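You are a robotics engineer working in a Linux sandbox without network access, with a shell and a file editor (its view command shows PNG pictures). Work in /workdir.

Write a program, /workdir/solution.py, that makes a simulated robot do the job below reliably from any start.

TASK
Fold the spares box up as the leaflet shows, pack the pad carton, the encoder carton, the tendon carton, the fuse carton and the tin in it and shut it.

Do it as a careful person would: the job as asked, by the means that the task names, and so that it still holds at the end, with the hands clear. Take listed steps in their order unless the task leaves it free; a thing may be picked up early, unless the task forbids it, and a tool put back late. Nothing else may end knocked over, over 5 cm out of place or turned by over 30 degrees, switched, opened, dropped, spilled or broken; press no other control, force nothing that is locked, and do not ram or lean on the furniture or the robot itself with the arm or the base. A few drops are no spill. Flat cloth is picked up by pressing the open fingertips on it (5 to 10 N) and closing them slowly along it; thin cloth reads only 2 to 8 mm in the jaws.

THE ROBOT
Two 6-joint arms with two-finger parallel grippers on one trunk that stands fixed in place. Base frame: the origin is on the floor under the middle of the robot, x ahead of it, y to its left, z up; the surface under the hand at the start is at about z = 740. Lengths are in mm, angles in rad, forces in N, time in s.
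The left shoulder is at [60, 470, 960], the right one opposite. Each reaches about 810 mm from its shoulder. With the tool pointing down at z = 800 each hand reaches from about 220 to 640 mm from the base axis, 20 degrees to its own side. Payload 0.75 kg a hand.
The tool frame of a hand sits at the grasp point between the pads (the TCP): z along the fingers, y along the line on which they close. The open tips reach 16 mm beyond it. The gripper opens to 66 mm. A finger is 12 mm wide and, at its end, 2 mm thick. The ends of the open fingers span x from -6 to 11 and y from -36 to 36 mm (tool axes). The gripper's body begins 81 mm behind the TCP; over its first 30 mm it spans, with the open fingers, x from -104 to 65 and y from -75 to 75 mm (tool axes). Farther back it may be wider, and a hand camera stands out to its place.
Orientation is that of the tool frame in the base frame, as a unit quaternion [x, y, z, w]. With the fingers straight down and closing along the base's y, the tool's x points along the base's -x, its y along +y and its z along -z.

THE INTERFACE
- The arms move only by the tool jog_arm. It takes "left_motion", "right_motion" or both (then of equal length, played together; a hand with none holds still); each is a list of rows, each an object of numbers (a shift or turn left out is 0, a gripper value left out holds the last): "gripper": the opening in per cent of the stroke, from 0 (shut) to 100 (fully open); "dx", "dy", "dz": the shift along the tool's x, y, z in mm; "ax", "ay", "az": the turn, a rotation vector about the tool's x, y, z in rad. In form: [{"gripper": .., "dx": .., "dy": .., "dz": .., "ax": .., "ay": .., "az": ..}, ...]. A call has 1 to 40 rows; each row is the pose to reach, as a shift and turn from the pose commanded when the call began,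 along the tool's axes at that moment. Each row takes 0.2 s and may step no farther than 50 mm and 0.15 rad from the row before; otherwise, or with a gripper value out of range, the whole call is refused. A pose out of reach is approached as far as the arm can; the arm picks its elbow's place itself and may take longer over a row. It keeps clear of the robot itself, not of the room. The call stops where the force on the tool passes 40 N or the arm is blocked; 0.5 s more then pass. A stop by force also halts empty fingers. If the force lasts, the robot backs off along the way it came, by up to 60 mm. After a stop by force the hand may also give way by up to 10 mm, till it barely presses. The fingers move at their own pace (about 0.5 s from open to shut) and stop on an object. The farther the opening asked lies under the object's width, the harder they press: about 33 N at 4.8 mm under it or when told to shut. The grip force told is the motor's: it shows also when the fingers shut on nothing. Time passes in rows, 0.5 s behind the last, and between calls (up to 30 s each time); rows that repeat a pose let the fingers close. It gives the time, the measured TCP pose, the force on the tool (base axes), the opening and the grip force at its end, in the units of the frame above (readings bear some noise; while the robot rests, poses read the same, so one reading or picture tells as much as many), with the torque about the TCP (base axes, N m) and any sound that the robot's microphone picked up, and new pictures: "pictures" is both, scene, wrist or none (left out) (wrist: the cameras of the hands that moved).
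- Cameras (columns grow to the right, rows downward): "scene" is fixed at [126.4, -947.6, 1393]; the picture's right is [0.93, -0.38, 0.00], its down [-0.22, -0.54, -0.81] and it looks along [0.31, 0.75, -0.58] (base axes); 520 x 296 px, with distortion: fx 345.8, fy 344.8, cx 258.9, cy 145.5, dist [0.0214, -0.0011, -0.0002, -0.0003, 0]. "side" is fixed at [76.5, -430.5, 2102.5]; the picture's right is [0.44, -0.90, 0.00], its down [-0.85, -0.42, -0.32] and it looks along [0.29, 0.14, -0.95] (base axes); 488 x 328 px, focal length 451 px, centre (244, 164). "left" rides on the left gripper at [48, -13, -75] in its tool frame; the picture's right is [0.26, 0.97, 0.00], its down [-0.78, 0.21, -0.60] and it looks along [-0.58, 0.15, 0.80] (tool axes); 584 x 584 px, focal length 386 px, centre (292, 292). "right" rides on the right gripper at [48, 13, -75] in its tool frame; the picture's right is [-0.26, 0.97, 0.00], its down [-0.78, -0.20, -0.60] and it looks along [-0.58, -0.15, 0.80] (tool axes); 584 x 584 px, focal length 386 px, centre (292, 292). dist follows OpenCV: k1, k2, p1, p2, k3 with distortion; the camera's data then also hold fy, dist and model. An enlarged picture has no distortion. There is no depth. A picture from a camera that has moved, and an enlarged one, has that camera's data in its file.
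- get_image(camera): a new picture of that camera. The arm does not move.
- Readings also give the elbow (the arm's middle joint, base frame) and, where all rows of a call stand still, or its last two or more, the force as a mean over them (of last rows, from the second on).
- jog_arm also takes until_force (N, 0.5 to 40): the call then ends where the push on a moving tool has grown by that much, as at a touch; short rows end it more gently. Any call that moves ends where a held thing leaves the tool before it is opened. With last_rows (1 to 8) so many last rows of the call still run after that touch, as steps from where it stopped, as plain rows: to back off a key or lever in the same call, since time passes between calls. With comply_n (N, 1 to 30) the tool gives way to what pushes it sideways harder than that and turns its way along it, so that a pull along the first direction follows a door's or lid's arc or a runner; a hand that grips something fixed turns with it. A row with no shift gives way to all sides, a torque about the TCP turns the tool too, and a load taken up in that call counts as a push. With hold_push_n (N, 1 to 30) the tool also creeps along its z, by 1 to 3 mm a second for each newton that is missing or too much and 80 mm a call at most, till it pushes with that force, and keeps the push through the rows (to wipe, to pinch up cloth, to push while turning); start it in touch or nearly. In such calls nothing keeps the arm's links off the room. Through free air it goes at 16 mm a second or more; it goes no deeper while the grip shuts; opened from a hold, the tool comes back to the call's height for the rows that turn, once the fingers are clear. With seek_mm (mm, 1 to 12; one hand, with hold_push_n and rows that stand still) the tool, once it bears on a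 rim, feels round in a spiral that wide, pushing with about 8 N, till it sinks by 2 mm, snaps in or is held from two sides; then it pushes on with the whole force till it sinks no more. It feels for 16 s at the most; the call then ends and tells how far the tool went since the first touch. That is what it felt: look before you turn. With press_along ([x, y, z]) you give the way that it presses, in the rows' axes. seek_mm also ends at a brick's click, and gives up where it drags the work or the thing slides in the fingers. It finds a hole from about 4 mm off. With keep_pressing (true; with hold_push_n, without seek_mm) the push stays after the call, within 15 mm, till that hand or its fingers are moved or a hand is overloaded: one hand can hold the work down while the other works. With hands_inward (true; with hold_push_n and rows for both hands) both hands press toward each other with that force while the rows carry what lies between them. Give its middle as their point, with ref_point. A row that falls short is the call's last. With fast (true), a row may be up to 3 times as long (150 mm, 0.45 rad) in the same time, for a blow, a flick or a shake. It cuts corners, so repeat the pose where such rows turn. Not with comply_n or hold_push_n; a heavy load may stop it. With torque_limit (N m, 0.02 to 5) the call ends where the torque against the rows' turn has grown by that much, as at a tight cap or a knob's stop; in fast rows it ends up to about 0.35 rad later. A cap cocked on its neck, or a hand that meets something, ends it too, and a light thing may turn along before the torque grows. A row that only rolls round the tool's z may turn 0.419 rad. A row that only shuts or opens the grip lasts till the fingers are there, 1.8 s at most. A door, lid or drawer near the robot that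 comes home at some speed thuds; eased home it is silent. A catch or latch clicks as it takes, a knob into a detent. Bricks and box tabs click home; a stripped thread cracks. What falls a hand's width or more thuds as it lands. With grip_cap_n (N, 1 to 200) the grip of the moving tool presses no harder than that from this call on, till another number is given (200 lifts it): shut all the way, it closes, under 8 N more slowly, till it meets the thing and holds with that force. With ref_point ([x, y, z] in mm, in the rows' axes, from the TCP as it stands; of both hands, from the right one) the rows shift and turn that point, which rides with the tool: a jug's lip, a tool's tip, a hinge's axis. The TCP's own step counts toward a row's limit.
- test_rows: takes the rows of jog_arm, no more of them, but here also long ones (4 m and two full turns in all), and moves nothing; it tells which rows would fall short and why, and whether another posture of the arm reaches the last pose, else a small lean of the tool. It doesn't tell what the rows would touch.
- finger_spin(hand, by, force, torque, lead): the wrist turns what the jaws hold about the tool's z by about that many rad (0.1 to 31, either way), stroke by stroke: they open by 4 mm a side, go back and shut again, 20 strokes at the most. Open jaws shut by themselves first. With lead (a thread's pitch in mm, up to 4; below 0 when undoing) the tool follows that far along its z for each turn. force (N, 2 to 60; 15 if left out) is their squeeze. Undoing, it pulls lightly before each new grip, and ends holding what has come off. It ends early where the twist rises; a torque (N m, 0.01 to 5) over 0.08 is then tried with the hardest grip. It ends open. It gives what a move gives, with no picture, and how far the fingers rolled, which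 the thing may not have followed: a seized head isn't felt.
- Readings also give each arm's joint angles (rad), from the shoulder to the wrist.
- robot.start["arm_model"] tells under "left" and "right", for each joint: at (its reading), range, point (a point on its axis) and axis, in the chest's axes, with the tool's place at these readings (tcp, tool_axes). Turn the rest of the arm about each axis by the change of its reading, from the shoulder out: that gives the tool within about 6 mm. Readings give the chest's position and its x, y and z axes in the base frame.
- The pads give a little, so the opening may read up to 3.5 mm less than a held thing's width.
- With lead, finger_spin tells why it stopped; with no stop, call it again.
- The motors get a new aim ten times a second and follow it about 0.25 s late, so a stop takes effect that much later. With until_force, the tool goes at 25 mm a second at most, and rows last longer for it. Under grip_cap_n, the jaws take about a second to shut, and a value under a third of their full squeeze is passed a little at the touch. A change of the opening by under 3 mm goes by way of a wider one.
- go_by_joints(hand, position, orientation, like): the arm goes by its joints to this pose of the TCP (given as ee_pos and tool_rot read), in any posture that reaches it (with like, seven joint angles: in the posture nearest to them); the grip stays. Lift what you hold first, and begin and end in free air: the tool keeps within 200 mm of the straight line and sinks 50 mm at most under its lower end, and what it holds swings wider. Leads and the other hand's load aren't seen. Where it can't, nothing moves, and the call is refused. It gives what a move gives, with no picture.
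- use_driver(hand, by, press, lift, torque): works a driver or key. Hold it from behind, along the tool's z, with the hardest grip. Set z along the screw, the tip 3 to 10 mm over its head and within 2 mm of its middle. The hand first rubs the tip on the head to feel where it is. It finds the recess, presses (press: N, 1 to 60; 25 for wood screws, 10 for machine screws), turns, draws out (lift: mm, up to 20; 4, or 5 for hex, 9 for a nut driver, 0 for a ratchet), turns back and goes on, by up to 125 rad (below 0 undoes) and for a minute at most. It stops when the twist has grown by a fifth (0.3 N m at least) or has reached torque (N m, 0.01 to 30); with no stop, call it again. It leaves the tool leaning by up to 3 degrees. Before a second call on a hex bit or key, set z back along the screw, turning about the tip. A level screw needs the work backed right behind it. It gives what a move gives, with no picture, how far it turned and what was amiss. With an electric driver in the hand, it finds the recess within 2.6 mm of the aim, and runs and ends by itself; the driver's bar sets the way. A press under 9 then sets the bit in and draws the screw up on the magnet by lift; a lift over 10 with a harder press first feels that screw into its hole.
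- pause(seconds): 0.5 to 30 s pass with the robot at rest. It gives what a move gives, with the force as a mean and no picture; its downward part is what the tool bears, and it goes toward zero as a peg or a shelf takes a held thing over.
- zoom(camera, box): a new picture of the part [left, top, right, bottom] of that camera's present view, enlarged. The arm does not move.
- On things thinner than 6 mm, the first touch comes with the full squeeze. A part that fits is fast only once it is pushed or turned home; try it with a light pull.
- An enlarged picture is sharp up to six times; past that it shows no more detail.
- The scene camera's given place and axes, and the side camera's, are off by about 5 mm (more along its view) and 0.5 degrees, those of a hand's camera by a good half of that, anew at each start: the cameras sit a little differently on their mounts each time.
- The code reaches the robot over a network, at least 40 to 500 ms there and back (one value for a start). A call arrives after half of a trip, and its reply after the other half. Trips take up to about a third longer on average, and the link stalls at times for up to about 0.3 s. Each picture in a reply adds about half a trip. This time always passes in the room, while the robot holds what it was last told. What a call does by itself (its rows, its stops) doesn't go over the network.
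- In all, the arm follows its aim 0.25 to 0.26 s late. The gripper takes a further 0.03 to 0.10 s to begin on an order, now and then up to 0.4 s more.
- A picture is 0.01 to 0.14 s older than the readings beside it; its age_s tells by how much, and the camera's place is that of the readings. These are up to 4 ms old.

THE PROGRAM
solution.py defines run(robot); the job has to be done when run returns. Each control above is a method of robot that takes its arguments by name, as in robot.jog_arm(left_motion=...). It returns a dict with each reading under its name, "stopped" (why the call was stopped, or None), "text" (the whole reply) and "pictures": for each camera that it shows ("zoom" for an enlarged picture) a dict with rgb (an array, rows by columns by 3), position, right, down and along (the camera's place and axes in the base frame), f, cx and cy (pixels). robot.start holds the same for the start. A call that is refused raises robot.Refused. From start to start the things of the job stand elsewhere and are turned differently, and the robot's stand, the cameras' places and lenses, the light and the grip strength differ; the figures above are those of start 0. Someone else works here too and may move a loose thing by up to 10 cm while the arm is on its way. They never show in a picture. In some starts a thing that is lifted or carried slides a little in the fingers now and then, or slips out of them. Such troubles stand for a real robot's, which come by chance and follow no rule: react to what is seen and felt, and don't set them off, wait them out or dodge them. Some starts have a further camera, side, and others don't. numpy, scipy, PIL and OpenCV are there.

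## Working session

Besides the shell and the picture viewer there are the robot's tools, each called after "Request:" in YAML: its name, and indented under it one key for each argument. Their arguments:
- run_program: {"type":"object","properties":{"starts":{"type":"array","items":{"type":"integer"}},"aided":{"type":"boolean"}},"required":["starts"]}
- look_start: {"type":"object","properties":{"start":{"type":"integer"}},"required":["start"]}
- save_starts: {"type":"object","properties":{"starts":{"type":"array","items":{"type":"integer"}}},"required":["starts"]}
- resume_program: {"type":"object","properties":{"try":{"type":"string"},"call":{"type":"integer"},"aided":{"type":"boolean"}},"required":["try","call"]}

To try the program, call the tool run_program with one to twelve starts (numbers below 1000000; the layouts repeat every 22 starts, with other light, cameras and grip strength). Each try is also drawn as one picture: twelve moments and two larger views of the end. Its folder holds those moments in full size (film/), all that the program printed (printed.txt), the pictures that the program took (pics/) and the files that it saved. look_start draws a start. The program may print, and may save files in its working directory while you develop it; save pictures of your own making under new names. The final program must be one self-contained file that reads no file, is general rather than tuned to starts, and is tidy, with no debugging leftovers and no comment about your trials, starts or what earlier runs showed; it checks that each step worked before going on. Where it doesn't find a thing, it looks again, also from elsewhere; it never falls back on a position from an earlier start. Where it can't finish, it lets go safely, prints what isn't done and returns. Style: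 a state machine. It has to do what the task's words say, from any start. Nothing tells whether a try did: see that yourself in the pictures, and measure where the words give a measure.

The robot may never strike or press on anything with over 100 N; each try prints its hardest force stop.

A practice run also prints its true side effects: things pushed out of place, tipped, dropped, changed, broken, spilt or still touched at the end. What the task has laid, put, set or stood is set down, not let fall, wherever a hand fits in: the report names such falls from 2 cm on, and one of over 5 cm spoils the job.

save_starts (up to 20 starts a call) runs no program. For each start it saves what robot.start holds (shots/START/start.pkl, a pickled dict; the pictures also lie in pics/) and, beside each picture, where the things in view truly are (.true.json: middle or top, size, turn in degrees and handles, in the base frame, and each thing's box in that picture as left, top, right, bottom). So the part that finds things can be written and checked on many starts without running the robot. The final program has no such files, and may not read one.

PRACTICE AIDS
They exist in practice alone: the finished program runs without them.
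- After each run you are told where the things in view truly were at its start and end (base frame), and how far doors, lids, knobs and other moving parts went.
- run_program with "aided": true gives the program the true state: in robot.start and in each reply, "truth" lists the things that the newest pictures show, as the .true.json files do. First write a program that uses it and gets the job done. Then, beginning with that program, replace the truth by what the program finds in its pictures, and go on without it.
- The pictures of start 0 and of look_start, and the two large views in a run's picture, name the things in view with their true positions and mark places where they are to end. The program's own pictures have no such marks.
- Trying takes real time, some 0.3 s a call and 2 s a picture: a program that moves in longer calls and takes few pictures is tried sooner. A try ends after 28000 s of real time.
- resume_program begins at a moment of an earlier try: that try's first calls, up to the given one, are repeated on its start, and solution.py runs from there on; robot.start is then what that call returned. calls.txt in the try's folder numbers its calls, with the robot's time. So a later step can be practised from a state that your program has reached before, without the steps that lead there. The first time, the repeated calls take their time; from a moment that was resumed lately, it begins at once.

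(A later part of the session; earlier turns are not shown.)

```bash
cd /workdir && ls src ex tools && wc -l src/* ex/*
```

```text
ex:
cal.py
lib1.py
p1.py
p2.py
p3.py
p4.py
p5.py
p6.py
p7.py
p8.py

src:
a_geom.py
b_arm.py
c_box.py
d_vision.py
e_rig.py
z_dev.py

tools:
cal.py
cal2.py
fake.py
ffit.py
geo.py
id.py
kfit.py
kin.py
lag.py
lay.py
lean.py
lib.py
m2.py
maps.py
mos.py
plot.py
rect.py
rl.py
stiff.py
stiff2.py
summ.py
t1.py
tipchk.py
tips.py
tv.py
vis0.py
   86 src/a_geom.py
  239 src/b_arm.py
   69 src/c_box.py
  247 src/d_vision.py
   92 src/e_rig.py
   89 src/z_dev.py
   16 ex/cal.py
  112 ex/lib1.py
   11 ex/p1.py
   18 ex/p2.py
   13 ex/p3.py
   12 ex/p4.py
   19 ex/p5.py
    7 ex/p6.py
   12 ex/p7.py
    7 ex/p8.py
 1049 total
```

```bash
cd /workdir && cat src/a_geom.py src/b_arm.py
```

```text
"""Folds the spares box as its leaflet shows, packs the four cartons and the tin, and shuts it.

Lengths are in mm. A pose is a 4 x 4 matrix; a hand's pose is that of the point midway between
its fingertips. The box frame lies on the table under the middle of the box's floor, with y
toward the front wall and z up.
"""
import cv2
import numpy as np
from scipy.ndimage import map_coordinates
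from scipy.spatial.transform import Rotation

X, Y, Z = np.eye(3)
TABLE = 740.0


# ---------------------------------------------------------------- geometry

def vec(*values):
    return np.array(values, float)


def unit(v):
    return v / np.linalg.norm(v, axis=-1, keepdims=True)


def sind(degrees):
    return np.sin(np.radians(degrees))


def cosd(degrees):
    return np.cos(np.radians(degrees))


def wrap(angle):
    return (angle + np.pi) % (2 * np.pi) - np.pi


def rot(rotvec):
    return cv2.Rodrigues(np.asarray(rotvec, float))[0]


def rotvec(matrix):
    return Rotation.from_matrix(matrix).as_rotvec()


def pose(position=(0, 0, 0), axes=np.eye(3)):
    out = np.eye(4)
    out[:3, :3], out[:3, 3] = axes, position
    return out


def turn(axis, angle, point=(0, 0, 0)):
    """The rigid motion that turns by `angle` (rad) about `axis` through `point`."""
    axes = rot(axis * angle)
    return pose(point - axes @ point, axes)


def hand_pose(position, along, across):
    """A pose with the fingers pointing `along` and closing, as nearly as may be, `across`."""
    z = unit(along)
    y = unit(across - z * (across @ z))
    return pose(position, np.column_stack([np.cross(y, z), y, z]))


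def carry(frame, points):
    return np.asarray(points, float) @ frame[:3, :3].T + frame[:3, 3]


def shifted(frame, shift):
    return pose(shift) @ frame


def blend(a, b, share):
    spin = rotvec(a[:3, :3].T @ b[:3, :3])
    return pose(a[:3, 3] + share * (b[:3, 3] - a[:3, 3]), a[:3, :3] @ rot(share * spin))


def apart(a, b):
    """The distance (mm) and the angle (rad) between two poses."""
    return np.linalg.norm(a[:3, 3] - b[:3, 3]), np.linalg.norm(rotvec(a[:3, :3].T @ b[:3, :3]))


class Trouble(Exception):
    """A step did not go as it should."""


# ---------------------------------------------------------------- the arms

TIP = pose((3.6, 0, 16))                                   # the fingertips' middle, seen from the TCP
STROKE = 66.0                                              # the fingers' widest opening
JOINTS = [0, 1, 3, 4, 5, 6]                                # the readings that are real joints
PLAY = vec(3.0, 15.0, 9.5, 3.0, 4.5, 2.5) * 1e-3           # half of each joint's dead band, rad
SAG = vec(0, 2.3, 1.7, 0, 0, 0) * 1e-3                     # rad per N m of the arm's weight
STIFFNESS = vec(75, 220, 170, 60, 100, 10)                 # N m per rad
JOINT_STEP = vec(0.10, 0.08, 0.11, 0.13, 0.13, 0.25)       # rad per row in free travel
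FORWARD = np.column_stack([-Z, Y, X])                      # the tool's axes with a straight wrist


class Arm:
    """One arm's kinematics, and what it was last told.

    Joint vectors are true angles: the motors' readings plus `zero`, which is found from pictures.
    """

    def __init__(self, start, name):
        model = start["arm_model"][name]
        points = np.array(model["point"]) + start["chest position"]
        self.name = name
        self.sign = model["axis"][0][2]
        self.limits = np.array(model["range"])[JOINTS]
        self.shoulder = points[1]
        upper = points[3] - points[1]
        self.upper = np.linalg.norm(upper)
        self.fore = np.linalg.norm(points[5] - points[3])
        self.hand = np.linalg.norm(np.add(model["tcp"], start["chest position"]) - points[5])
        heading = rot(Z * self.sign * model["at"][0]) @ X
        self.crank = np.arctan2(upper @ heading, upper[2]) - model["at"][1]
        self.zero = np.zeros(6)
        self.bias = np.zeros(6)         # lag that sag and dead band leave unexplained
        self.drive = np.zeros(6)        # the side of its dead band on which each joint is driven
        self.effort = np.zeros(6)       # how far each joint is commanded beyond its goal, to push
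        self.told = None                # the TCP pose that the robot takes as commanded
        self.opening = STROKE
        self.read(start)
        self.goal = self.joints

    def read(self, reply):
        self.tcp = pose(reply[self.name + "_ee_pos"],
                        Rotation.from_quat(reply[self.name + "_tool_rot"]).as_matrix())
        self.motors = np.array(reply[self.name + "_joint angles"])[JOINTS]
        self.width = reply[self.name + "_grip_width"]
        for _ in range(2):              # the pose is read more finely than the angles
            tip, axes, points = self.chain(self.motors)
            wanted = self.tcp @ TIP
            jacobian = np.vstack([np.cross(axes, tip[:3, 3] - points).T / 0.1, axes.T / 0.001])
            miss = np.r_[(wanted - tip)[:3, 3] / 0.1, rotvec(wanted[:3, :3] @ tip[:3, :3].T) / 0.001]
            self.motors += np.linalg.solve(jacobian.T @ jacobian + np.eye(6) / 0.001 ** 2, jacobian.T @ miss)

    @property
    def joints(self):
        return self.motors + self.zero

    @property
    def pose(self):
        return self.fk(self.joints)

    @property
    def aimed(self):
        return self.fk(self.goal)

    def chain(self, q):
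        """The hand's pose, and each joint's axis and a point on it."""
        base = rot(Z * self.sign * q[0])
        elbow = self.shoulder + base @ rot(Y * (q[1] + self.crank)) @ Z * self.upper
        fore = base @ rot(Y * (q[1] + q[2] - np.pi / 2))
        wrist = elbow + fore[:, 0] * self.fore
        bent = fore @ rot(X * self.sign * q[3]) @ rot(Y * q[4])
        tip = pose(wrist + bent[:, 0] * self.hand, bent @ rot(X * self.sign * q[5]) @ FORWARD) @ TIP
        axes = np.array([Z * self.sign, base[:, 1], base[:, 1], fore[:, 0] * self.sign,
                         bent[:, 1], bent[:, 0] * self.sign])
        return tip, axes, np.array([self.shoulder, self.shoulder, elbow, wrist, wrist, wrist])

    def fk(self, q):
        return self.chain(q)[0]

    def ik(self, tip, margin=0.03):
        """The joints for a hand pose, elbow up and wrist bent down; None where it is out of reach."""
        reach = carry(tip, -TIP[:3, 3] - Z * self.hand) - self.shoulder
        span = np.linalg.norm(reach)
        if not 150 < span < self.upper + self.fore - 4:
            return None
        heading = np.arctan2(reach[1], reach[0])
        lift = np.arccos((self.upper ** 2 + span ** 2 - self.fore ** 2) / (2 * self.upper * span))
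        bend = np.arccos((span ** 2 - self.upper ** 2 - self.fore ** 2) / (2 * self.upper * self.fore))
        q1 = np.arccos(reach[2] / span) - lift - self.crank
        q2 = bend + self.crank
        m = (rot(Z * heading) @ rot(Y * (q1 + q2 - np.pi / 2))).T @ tip[:3, :3] @ FORWARD.T
        q = vec(self.sign * heading, q1, q2, self.sign * np.arctan2(m[1, 0], -m[2, 0]),
                np.arccos(np.clip(m[0, 0], -1, 1)), self.sign * np.arctan2(m[0, 1], m[0, 2]))
        motors = q - self.zero
        inside = (motors > self.limits[:, 0] + margin).all() and (motors < self.limits[:, 1] - margin).all()
        return q if inside and q[4] > 0.2 else None

    def solve(self, tip):
        q = self.ik(tip, margin=0.0)
        if q is None:
            raise Trouble(f"the {self.name} hand can't reach {np.round(tip[:3, 3])}")
        return q

    def sag(self, q):
        """How far the arm's weight turns each joint from its command."""
        tip, axes, points = self.chain(q)
        shoulder, elbow, wrist = points[1:4]
        outer = 0.73 * (0.3 * elbow + 0.7 * wrist) + 0.72 * (0.55 * wrist + 0.45 * tip[:3, 3])
        inner = 0.8 * (0.28 * shoulder + 0.72 * elbow)
        lever = np.cross(axes[1], Z) * 9.81e-3
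        return SAG * vec(0, (inner + outer - 2.25 * shoulder) @ lever, (outer - 1.45 * elbow) @ lever, 0, 0, 0)

    def command(self, q):
        """The TCP pose to command so that the joints come to rest at q."""
        drive = np.clip(self.drive + self.effort / PLAY * 6, -1, 1)
        return self.fk(q - self.zero - self.sag(q) - self.bias + PLAY * drive + self.effort) @ pose(-TIP[:3, 3])

    def pushing(self, q, force, point):
        """The effort with which the hand, at the joints q, exerts the force at the point."""
        _, axes, pivots = self.chain(q)
        return np.cross(axes, point - pivots) @ force * 1e-3 / STIFFNESS

    def line(self, poses, speed, spin):
        """Joint vectors, one a row, that lead from the last goal straight through the poses."""
        out, here, q = [], self.aimed, self.goal
        for there in poses:
            length, angle = apart(here, there)
            count = max(1, int(np.ceil(max(length / speed, angle / spin) * 5 - 1e-6)))
            for i in range(1, count + 1):
                following = self.solve(blend(here, there, i / count))
                if np.abs(following - q).max() > 1.0:
                    raise Trouble(f"the {self.name} wrist would have to flip")
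                out += self.sweep(q, following)
                q = following
            here = there
        return out

    def track(self, steps):
        """Rows for (pose, opening) or (pose, opening, force, point at which the hand exerts it)."""
        rows = []
        for there, opening, *push in steps:
            q = self.solve(there)
            rows.append((q, opening, self.pushing(q, *push) if push else np.zeros(6)))
        return rows

    @staticmethod
    def sweep(start, end):
        """Joint vectors, one a row, that lead evenly from start to end."""
        count = max(1, int(np.ceil(np.abs((end - start) / JOINT_STEP).max())))
        return list(start + np.outer(np.arange(1, count + 1) / count, end - start))


class Hands:
    """Moves the arms, making up for their joints' sag and dead band."""

    def __init__(self, robot):
        self.robot = robot
        self.left, self.right = Arm(robot.start, "left"), Arm(robot.start, "right")
        self.reply = robot.start

    def call(self, control, **arguments):
        self.reply = getattr(self.robot, control)(**arguments)
        for arm in (self.left, self.right):
            if arm.name + "_ee_pos" in self.reply:
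                arm.read(self.reply)
        return self.reply

    def anchor(self, arm):
        """Makes the commanded pose known, by commanding the pose that the arm is in."""
        arm.goal, arm.drive, arm.effort = arm.joints, np.zeros(6), np.zeros(6)
        arm.told = arm.command(arm.goal)
        try:
            self.call("go_by_joints", hand=arm.name, position=arm.told[:3, 3].tolist(),
                      orientation=Rotation.from_matrix(arm.told[:3, :3]).as_quat().tolist())
        except self.robot.Refused:
            pass

    def play(self, tracks, free=True, **options):
        """Plays {arm: [(joints, opening, effort), ...]} row by row; `free` tells that nothing is touched."""
        length = max(map(len, tracks.values()))
        steps = {}
        for arm, track in tracks.items():
            if arm.told is None:
                self.anchor(arm)
            last = arm.joints if free else arm.goal
            steps[arm] = []
            for q, opening, arm.effort in track + [track[-1]] * (length - len(track)):
                arm.drive = np.clip(arm.drive + (q - last) / 0.002, -1, 1)
                steps[arm].append((arm.command(q), opening))
                last = q
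            arm.goal, arm.opening, _ = track[-1]
        rows = {arm: [] for arm in tracks}
        for i in range(length):
            before = {arm: rows[arm][-1][0] if i else arm.told for arm in tracks}
            parts = int(max(max(np.divide(apart(before[arm], steps[arm][i][0]), (48, 0.145))) for arm in tracks)) + 1
            for arm in tracks:
                target, opening = steps[arm][i]
                rows[arm] += [(blend(before[arm], target, k / parts), opening) for k in range(1, parts + 1)]
        total = len(next(iter(rows.values())))
        for first in range(0, total, 40):
            motion = {}
            for arm in tracks:
                origin = np.linalg.inv(arm.told)
                motion[arm.name + "_motion"] = [self.row(origin @ target, opening)
                                                for target, opening in rows[arm][first:first + 40]]
                arm.told = rows[arm][first:first + 40][-1][0]
            reply = self.call("jog_arm", **motion, **options)
            if reply["stopped"] or "out of reach" in reply["text"]:
                for arm in tracks:
                    arm.told, arm.goal = None, arm.joints
                raise Trouble(reply["stopped"] or next(l for l in reply["text"].split("\n") if "out of reach" in l))

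    @staticmethod
    def row(step, opening):
        values = [*step[:3, 3], *rotvec(step[:3, :3]), np.clip(100 * opening / STROKE, 0, 100)]
        return dict(zip(("dx", "dy", "dz", "ax", "ay", "az", "gripper"), map(float, values)))

    def move(self, arm, poses, opening=None, speed=120.0, spin=0.6, free=True, **options):
        """Leads one hand straight through the poses, at `speed` mm and `spin` rad a second at most."""
        opening = arm.opening if opening is None else opening
        self.play({arm: [(q, opening, np.zeros(6)) for q in arm.line(poses, speed, spin)]}, free, **options)

    def follow(self, arm, steps, **options):
        """Leads one hand, in touch with its work, through (pose, opening[, force, point]), one a row."""
        self.play({arm: arm.track(steps)}, False, **options)

    def settle(self, arm, within=0.8, tries=4):
        """In free air, corrects the hand until it is that near its goal."""
        for _ in range(tries):
            miss = arm.joints - arm.goal
            if apart(arm.pose, arm.aimed)[0] < within and np.abs(miss).max() < 0.012:
                break
            arm.bias += 0.5 * np.clip(miss, -0.012, 0.012) * (np.abs(arm.drive) > 0.9)
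            self.play({arm: [(arm.goal, arm.opening, arm.effort)]})

    def grip(self, arm, opening, **options):
        self.play({arm: [(arm.goal, opening, arm.effort)] * 2}, False, **options)
```

```bash
cd /workdir && cat src/c_box.py src/d_vision.py
```

```text
# ---------------------------------------------------------------- the box's shape

CARD = 2.5                      # thickness


def both_halves(half):
    return half + [(-x, y) for x, y in half[::-1]]


def make_panels():
    """name: (parent, a point of the crease, the way out from it, outline), as the blank lies flat."""
    panels = {
        "floor": (None, (0, 0), Y, both_halves([(81.4, 86.6), (81.4, -86.7)])),
        "front": ("floor", (0, 86.6), Y, both_halves([(83, 137.6), (83, 86.6)])),
        "rim": ("front", (0, 137.6), Y, both_halves([(78.8, 144.4), (78.8, 137.6)])),
        "inner": ("rim", (0, 144.4), Y, both_halves([(27, 193.5), (28.5, 196.6), (61.5, 196.6), (63, 193.5),
                                                     (76, 193.5), (78.8, 144.4)])),
        "back": ("floor", (0, -86.7), -Y, both_halves([(81.5, -86.7), (81.5, -137.5)])),
        "lid": ("back", (0, -137.5), -Y, both_halves([(77.5, -137.5), (77.5, -301.3)])),
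        "flap": ("lid", (0, -301.3), -Y, both_halves([(72.3, -301.3), (60.5, -344.3)])),
    }
    side = [(81.4, 84.1), (132.5, 84.1), (132.5, -84.1), (81.4, -84.1)]
    ear = [(84.8, 142.4), (120.8, 142.4), (130.8, 122.7), (130.8, 83.2), (84.8, 83.2)]
    wing = [(77.5, -144.3), (86, -146.3), (94, -151.5), (103, -161), (111.5, -174.5), (120.2, -191.7),
            (120.2, -278), (77.5, -294.3)]
    for s in (1, -1):
        panels["side", s] = ("floor", (81.4 * s, 0), X * s, [(x * s, y) for x, y in side])
        for e in (1, -1):
            panels["ear", s, e] = (("side", s), (0, 83.2 * e), Y * e, [(x * s, y * e) for x, y in ear])
        panels["wing", s] = ("lid", (76.4 * s, 0), X * s, [(x * s, y) for x, y in wing])
    return {name: (parent, vec(*point, CARD / 2), way, np.array([(x, y, CARD / 2) for x, y in outline]))
            for name, (parent, point, way, outline) in panels.items()}


PANELS = make_panels()
CREASES = list(PANELS)[1:]


def edge_samples(outline, step=4.0):
    """Points along a panel's outline, and the outward direction at each."""
    points, outward = [], []
    for a, b in zip(outline, np.roll(outline, -1, axis=0)):
        length = np.linalg.norm(b - a)
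        if length >= 8:
            normal = np.cross(b - a, Z) / length
            normal *= np.sign(normal @ (a - outline.mean(axis=0)))
            for s in np.linspace(2.5, length - 2.5, max(2, int(length / step))):
                points.append(a + (b - a) * s / length)
                outward.append(normal)
    return np.array(points), np.array(outward)


SAMPLES = {name: edge_samples(panel[3]) for name, panel in PANELS.items()}


def folded(angles, floor=np.eye(4)):
    """Where each panel is carried when the creases are at these angles (degrees; flat if left out)."""
    frames = {"floor": floor}
    for name in CREASES:
        parent, point, way, _ = PANELS[name]
        frames[name] = frames[parent] @ turn(np.cross(way, Z), np.radians(angles.get(name, 0.0)), point)
    return frames


def lineage(name):
    """The creases between a panel and the floor."""
    return [] if name == "floor" else [name] + lineage(PANELS[name][0])


# ---------------------------------------------------------------- seeing

class View:
    """A picture with its camera. Card is told from the table by its redness, log(red / green)."""

    def __init__(self, picture, arm=None):
        self.picture, self.arm = picture, arm
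        self.rgb = picture["rgb"]
        self.log = np.log(cv2.GaussianBlur(self.rgb.astype(np.float32), (0, 0), 0.8) + 4)
        self.red = self.log[..., 0] - self.log[..., 1]
        self.light = self.log.max(axis=2)
        axes = Rotation.from_matrix(np.column_stack([picture[k] for k in ("right", "down", "along")]))
        self.given = self.frame = pose(picture["position"], axes.as_matrix())
        if arm:
            self.motors = arm.motors.copy()
            self.mount = np.linalg.inv(arm.fk(arm.motors)) @ self.given

    @property
    def eye(self):
        return self.frame[:3, 3]

    def project(self, points):
        p = self.picture
        local = (points - self.eye) @ self.frame[:3, :3]
        xy = local[..., :2] / np.maximum(local[..., 2:], 1.0)
        if "dist" in p:
            square = np.minimum((xy ** 2).sum(axis=-1, keepdims=True), 2.0)
            xy = xy * (1 + p["dist"][0] * square + p["dist"][1] * square ** 2)
        return xy * (p["f"], p.get("fy", p["f"])) + (p["cx"], p["cy"])

    def gradient(self, points, normals):
        """How far each point's image moves along its normal as the point moves in space."""
        at = self.project(points)
        return np.column_stack([((self.project(points + 0.1 * axis) - at) * normals).sum(axis=1) / 0.1
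                                for axis in np.eye(3)])

    @staticmethod
    def sample(image, pixels, outside=np.nan):
        return map_coordinates(image, [pixels[..., 1] - 0.5, pixels[..., 0] - 0.5], order=1, cval=outside)

    def paint(self, polygons):
        """A mask of what the polygons cover."""
        mask = np.zeros(self.red.shape, np.uint8)
        for polygon in polygons:
            depth = (polygon - self.eye) @ self.frame[:3, 2] - 15
            kept = []
            for a, b, da, db in zip(polygon, np.roll(polygon, -1, axis=0), depth, np.roll(depth, -1)):
                kept += [a] * int(da > 0) + [a + (b - a) * da / (da - db + 1e-9)] * int(da * db < 0)
            if len(kept) > 2:
                cv2.fillPoly(mask, [np.rint((self.project(np.array(kept)) - 0.5) * 8).astype(np.int32)], 1, shift=3)
        return mask

    def steps(self, pixels, normals, reach, card):
        """Along each normal, the offset (px) at which card gives way to what lies behind; nan if none."""
        offsets = np.arange(-reach - 4, reach + 4.01, 0.5)
        beside = normals[:, None, None, ::-1] * (-1, 1) * vec(-2, 0, 2)[:, None]
        grid = pixels[:, None, None] + normals[:, None, None] * offsets[:, None, None] + beside
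        red = self.sample(self.red, grid).mean(axis=2)
        light = self.sample(self.light, grid, 0.0).min(axis=2)
        inner, outer = red[:, :-16], red[:, 16:]
        drop = red[:, 5:-11] - red[:, 11:-5]
        offsets = offsets[8:-8]
        fits = ((inner - outer > 0.04) & (inner - outer < 0.3) & (np.abs(inner - card) < 0.06)
                & (np.minimum(light[:, :-16], light[:, 16:]) > np.log(45)))
        score = np.where(fits, np.minimum(drop, 0.1 + 0.1 * drop), 0) * np.exp(-0.25 * (offsets / reach) ** 2)
        rows, best = np.arange(len(pixels)), np.clip(np.nan_to_num(score).argmax(axis=1), 1, len(offsets) - 2)
        before, peak, after = (drop[rows, best + k] for k in (-1, 0, 1))
        fine = np.clip(0.25 * (before - after) / np.minimum(before - 2 * peak + after, -1e-6), -0.5, 0.5)
        return np.where(score[rows, best] > 0.022, offsets[best] + fine, np.nan)


def plan_view(view, image, step, height=TABLE):
    """The image as seen from above on a level plane, and the base-frame point of each cell."""
    x, y = np.meshgrid(np.arange(100, 800, step), np.arange(-750, 500, step), indexing="ij")
    points = np.dstack([x, y, np.full(x.shape, height)])
    ahead = (points - view.eye) @ view.frame[:3, 2] > 20
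    return np.where(ahead, view.sample(image, view.project(points)), np.nan), points


def table_redness(view):
    """The table's redness: the lower one of the two common values on the table's plane."""
    red, points = plan_view(view, view.red, 8.0)
    light, _ = plan_view(view, view.light, 8.0)
    blue, _ = plan_view(view, view.log[..., 1] - view.log[..., 2], 8.0)
    usable = (points[..., 0] > 250) & (points[..., 0] < 620) & (points[..., 1] < 200) & (light > np.log(70))
    if usable.sum() < 50:
        return np.nan
    usable &= blue > np.percentile(blue[usable], 70) - 0.15
    return np.percentile(red[usable], 20)


def find_blank(views):
    """Searches the whole table for the flat blank: (x, y, yaw) and how well it matches, up to 1."""
    step, evidence = 4.0, 0
    for view in views:
        red, points = plan_view(view, view.red - table_redness(view), step)
        lit = plan_view(view, view.light, step)[0] > np.log(60)
        evidence = evidence + lit * (1.0 * ((red > 0.055) & (red < 0.16)) - 1.0 * (red < 0.04))
    half = 95
    padded = cv2.copyMakeBorder(np.clip(evidence, -1, 1).astype(np.float32), *[half] * 4, cv2.BORDER_CONSTANT)
    best = (-1, None)
    for yaw in np.radians(np.arange(-180, 180, 3)):
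        shape = np.zeros((2 * half + 1,) * 2, np.uint8)
        for panel in PANELS.values():
            cv2.fillPoly(shape, [np.rint(carry(turn(Z, yaw), panel[3])[:, 1::-1] / step + half).astype(np.int32)], 1)
        template = 2.0 * shape - cv2.dilate(shape, np.ones((15, 15), np.uint8))
        _, score, _, (j, i) = cv2.minMaxLoc(cv2.matchTemplate(padded, template.astype(np.float32), cv2.TM_CCORR))
        best = max(best, (score / np.abs(template).sum(), (*points[i, j, :2], yaw)), key=lambda b: b[0])
    return vec(*best[1]), best[0]


SHAKE = vec(0.25, 0.25, 0.25, 0.001, 0.001, 0.001)        # by how much a single picture's camera may be off


class World:
    """A Kalman filter on the box's place and creases, the joints' zeros and the cameras' mounts."""

    PLACE = slice(0, 3)
    ANGLES = slice(3, 16)
    ZERO = {"left": slice(16, 22), "right": slice(22, 28)}
    MOUNT = {"left": slice(28, 34), "right": slice(34, 40), "scene": slice(40, 46)}
    SHAKE = slice(46, 52)       # the error of a camera's place in one single picture

    def __init__(self):
        self.x = np.zeros(52)
        self.cov = np.diag(np.r_[[20, 20, 0.1], [1e-4] * 13, [0.015, 0.005, 0.008, 0.05, 0.05, 0.07] * 2,
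                                 [4, 4, 4, 0.005, 0.005, 0.005] * 2, [6, 6, 6, 0.008, 0.008, 0.008], [1] * 6] ** 2)

    @property
    def box(self):
        return pose((self.x[0], self.x[1], TABLE), rot(Z * self.x[2]))

    @property
    def angles(self):
        return dict(zip(CREASES, np.degrees(self.x[self.ANGLES])))

    def reset(self, index, values, spread):
        """Forgets what is known of some entries, and puts a guess in its place."""
        self.x[index] = values
        self.cov[index, :] = self.cov[:, index] = 0
        index = np.atleast_1d(np.arange(len(self.x))[index])
        self.cov[index, index] = np.square(spread)

    def expect(self, crease, degrees, spread):
        self.reset(3 + CREASES.index(crease), np.radians(degrees), np.radians(spread))

    def loosen(self, distance):
        """Allows for the box having slid about that far."""
        self.reset(self.PLACE, self.x[self.PLACE], (distance, distance, distance / 150))

    def aim(self, view):
        """Sets the view's camera where the filter has it."""
        mount = self.x[self.MOUNT[view.arm.name if view.arm else "scene"]] + self.x[self.SHAKE]
        nominal = view.arm.fk(view.motors + self.x[self.ZERO[view.arm.name]]) @ view.mount if view.arm else view.given
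        view.frame = nominal @ pose(mount[:3], rot(mount[3:]))

    def jacobian(self, view, points, normals, panels):
        """How each point's image moves along its normal with each entry of the filter."""
        grad = view.gradient(points, normals)
        out = np.zeros((len(points), len(self.x)))

        def about(axis, point):
            return np.cross(points - point, grad) @ axis

        out[:, :2], out[:, 2] = grad[:, :2], about(Z, self.box[:3, 3])
        frames = folded(self.angles, self.box)
        for i, crease in enumerate(CREASES):
            carried = np.isin(panels, [k for k, name in enumerate(PANELS) if crease in lineage(name)])
            _, point, way, _ = PANELS[crease]
            out[:, 3 + i] = carried * about(frames[crease][:3, :3] @ np.cross(way, Z), carry(frames[crease], point))
        axes = view.frame[:3, :3]
        camera = -np.hstack([grad @ axes, np.cross(points - view.eye, grad) @ axes])
        out[:, self.MOUNT[view.arm.name if view.arm else "scene"]] = out[:, self.SHAKE] = camera
        if view.arm:
            _, axes, pivots = view.arm.chain(view.motors + self.x[self.ZERO[view.arm.name]])
            out[:, self.ZERO[view.arm.name]] = -np.column_stack([about(a, p) for a, p in zip(axes, pivots)])
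        return out

    def outline(self, view):
        """Points of the box's silhouette: on the flat blank, their panels, their pixels and normals."""
        frames = folded(self.angles, self.box)
        mask = view.paint([carry(frames[name], panel[3] + Z * face * CARD / 2)
                           for name, panel in PANELS.items() for face in (-1, 1)])
        found = []
        for k, name in enumerate(PANELS):
            flat, outward = SAMPLES[name]
            axes, points = frames[name][:3, :3], carry(frames[name], flat)
            pixels = view.project(points)
            along = view.project(points + np.cross(outward, Z) @ axes.T) - pixels
            normals = unit(along[:, ::-1] * (-1, 1) + 1e-9)
            normals *= np.sign(((view.project(points + outward @ axes.T) - pixels) * normals).sum(axis=1))[:, None]
            face = np.sign(((view.project(points + axes[:, 2]) - pixels) * normals).sum(axis=1))
            flat = flat + np.outer(face, Z) * CARD / 2
            pixels = view.project(carry(frames[name], flat))
            free = np.all([view.sample(mask, pixels + normals * gap, 1) == 0 for gap in (2.5, 4, 6)], axis=0)
            free &= (points - view.eye) @ view.frame[:3, 2] > 25
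            found.append((flat[free], np.full(free.sum(), k), pixels[free], normals[free]))
        return *(np.concatenate(part) for part in zip(*found)), mask

    def placed(self, flat, panels):
        frames = np.array(list(folded(self.angles, self.box).values()))[panels]
        return np.einsum("nij,nj->ni", frames[:, :3, :3], flat) + frames[:, :3, 3]

    def observe(self, views):
        """Fits the filter to the silhouettes in the views; gives the share of lit edge points that match."""
        self.reset(self.SHAKE, 0, SHAKE)
        prior, information = self.x.copy(), np.linalg.inv(self.cov)
        reaches = []
        for view in views:
            self.aim(view)
            flat, panels, _, normals, _ = self.outline(view)
            jacobian = self.jacobian(view, self.placed(flat, panels), normals, panels)
            spread = np.sqrt(((jacobian @ self.cov) * jacobian).sum(axis=1))
            reaches.append(min(2.5 * np.percentile(np.r_[spread, 1], 80), 50))
        for shrink in (1, 1, 0.7, 0.5, 0.35, 0.2, 0.1, 0.05, 0):
            matches, lit = [], 0
            for view, reach in zip(views, reaches):
                self.aim(view)
                reach = np.ceil(max(reach * shrink, 3))
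                flat, panels, pixels, normals, mask = self.outline(view)
                card = view.red[(mask > 0) & (view.light > np.log(60))]
                if len(flat) and len(card):
                    offsets = view.steps(pixels, normals, reach, np.percentile(card, 60))
                    good = np.isfinite(offsets)
                    lit += np.all([view.sample(view.light, pixels + normals * k, 0.0) > np.log(60)
                                   for k in (-5, 5)], axis=0).sum()
                    matches.append((view, reach, flat[good], panels[good], normals[good],
                                    (pixels + normals * offsets[:, None])[good]))
            for narrowing in (3, 5, 8):
                total, pull, matched = information.copy(), information @ (self.x - prior), 0
                for view, reach, flat, panels, normals, seen in matches:
                    self.aim(view)
                    points = self.placed(flat, panels)
                    miss = ((view.project(points) - seen) * normals).sum(axis=1)
                    jacobian = self.jacobian(view, points, normals, panels)
                    scale = max(0.6, reach / narrowing)
                    weight = 0.4 / (scale ** 2 + miss ** 2)
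                    total += jacobian.T @ (jacobian * weight[:, None])
                    pull += jacobian.T @ (weight * miss)
                    matched += (np.abs(miss) < 1.5).sum()
                self.x -= np.linalg.solve(total, pull)
        self.cov = np.linalg.inv(total)
        for view in views:
            self.aim(view)
        return matched, lit
```

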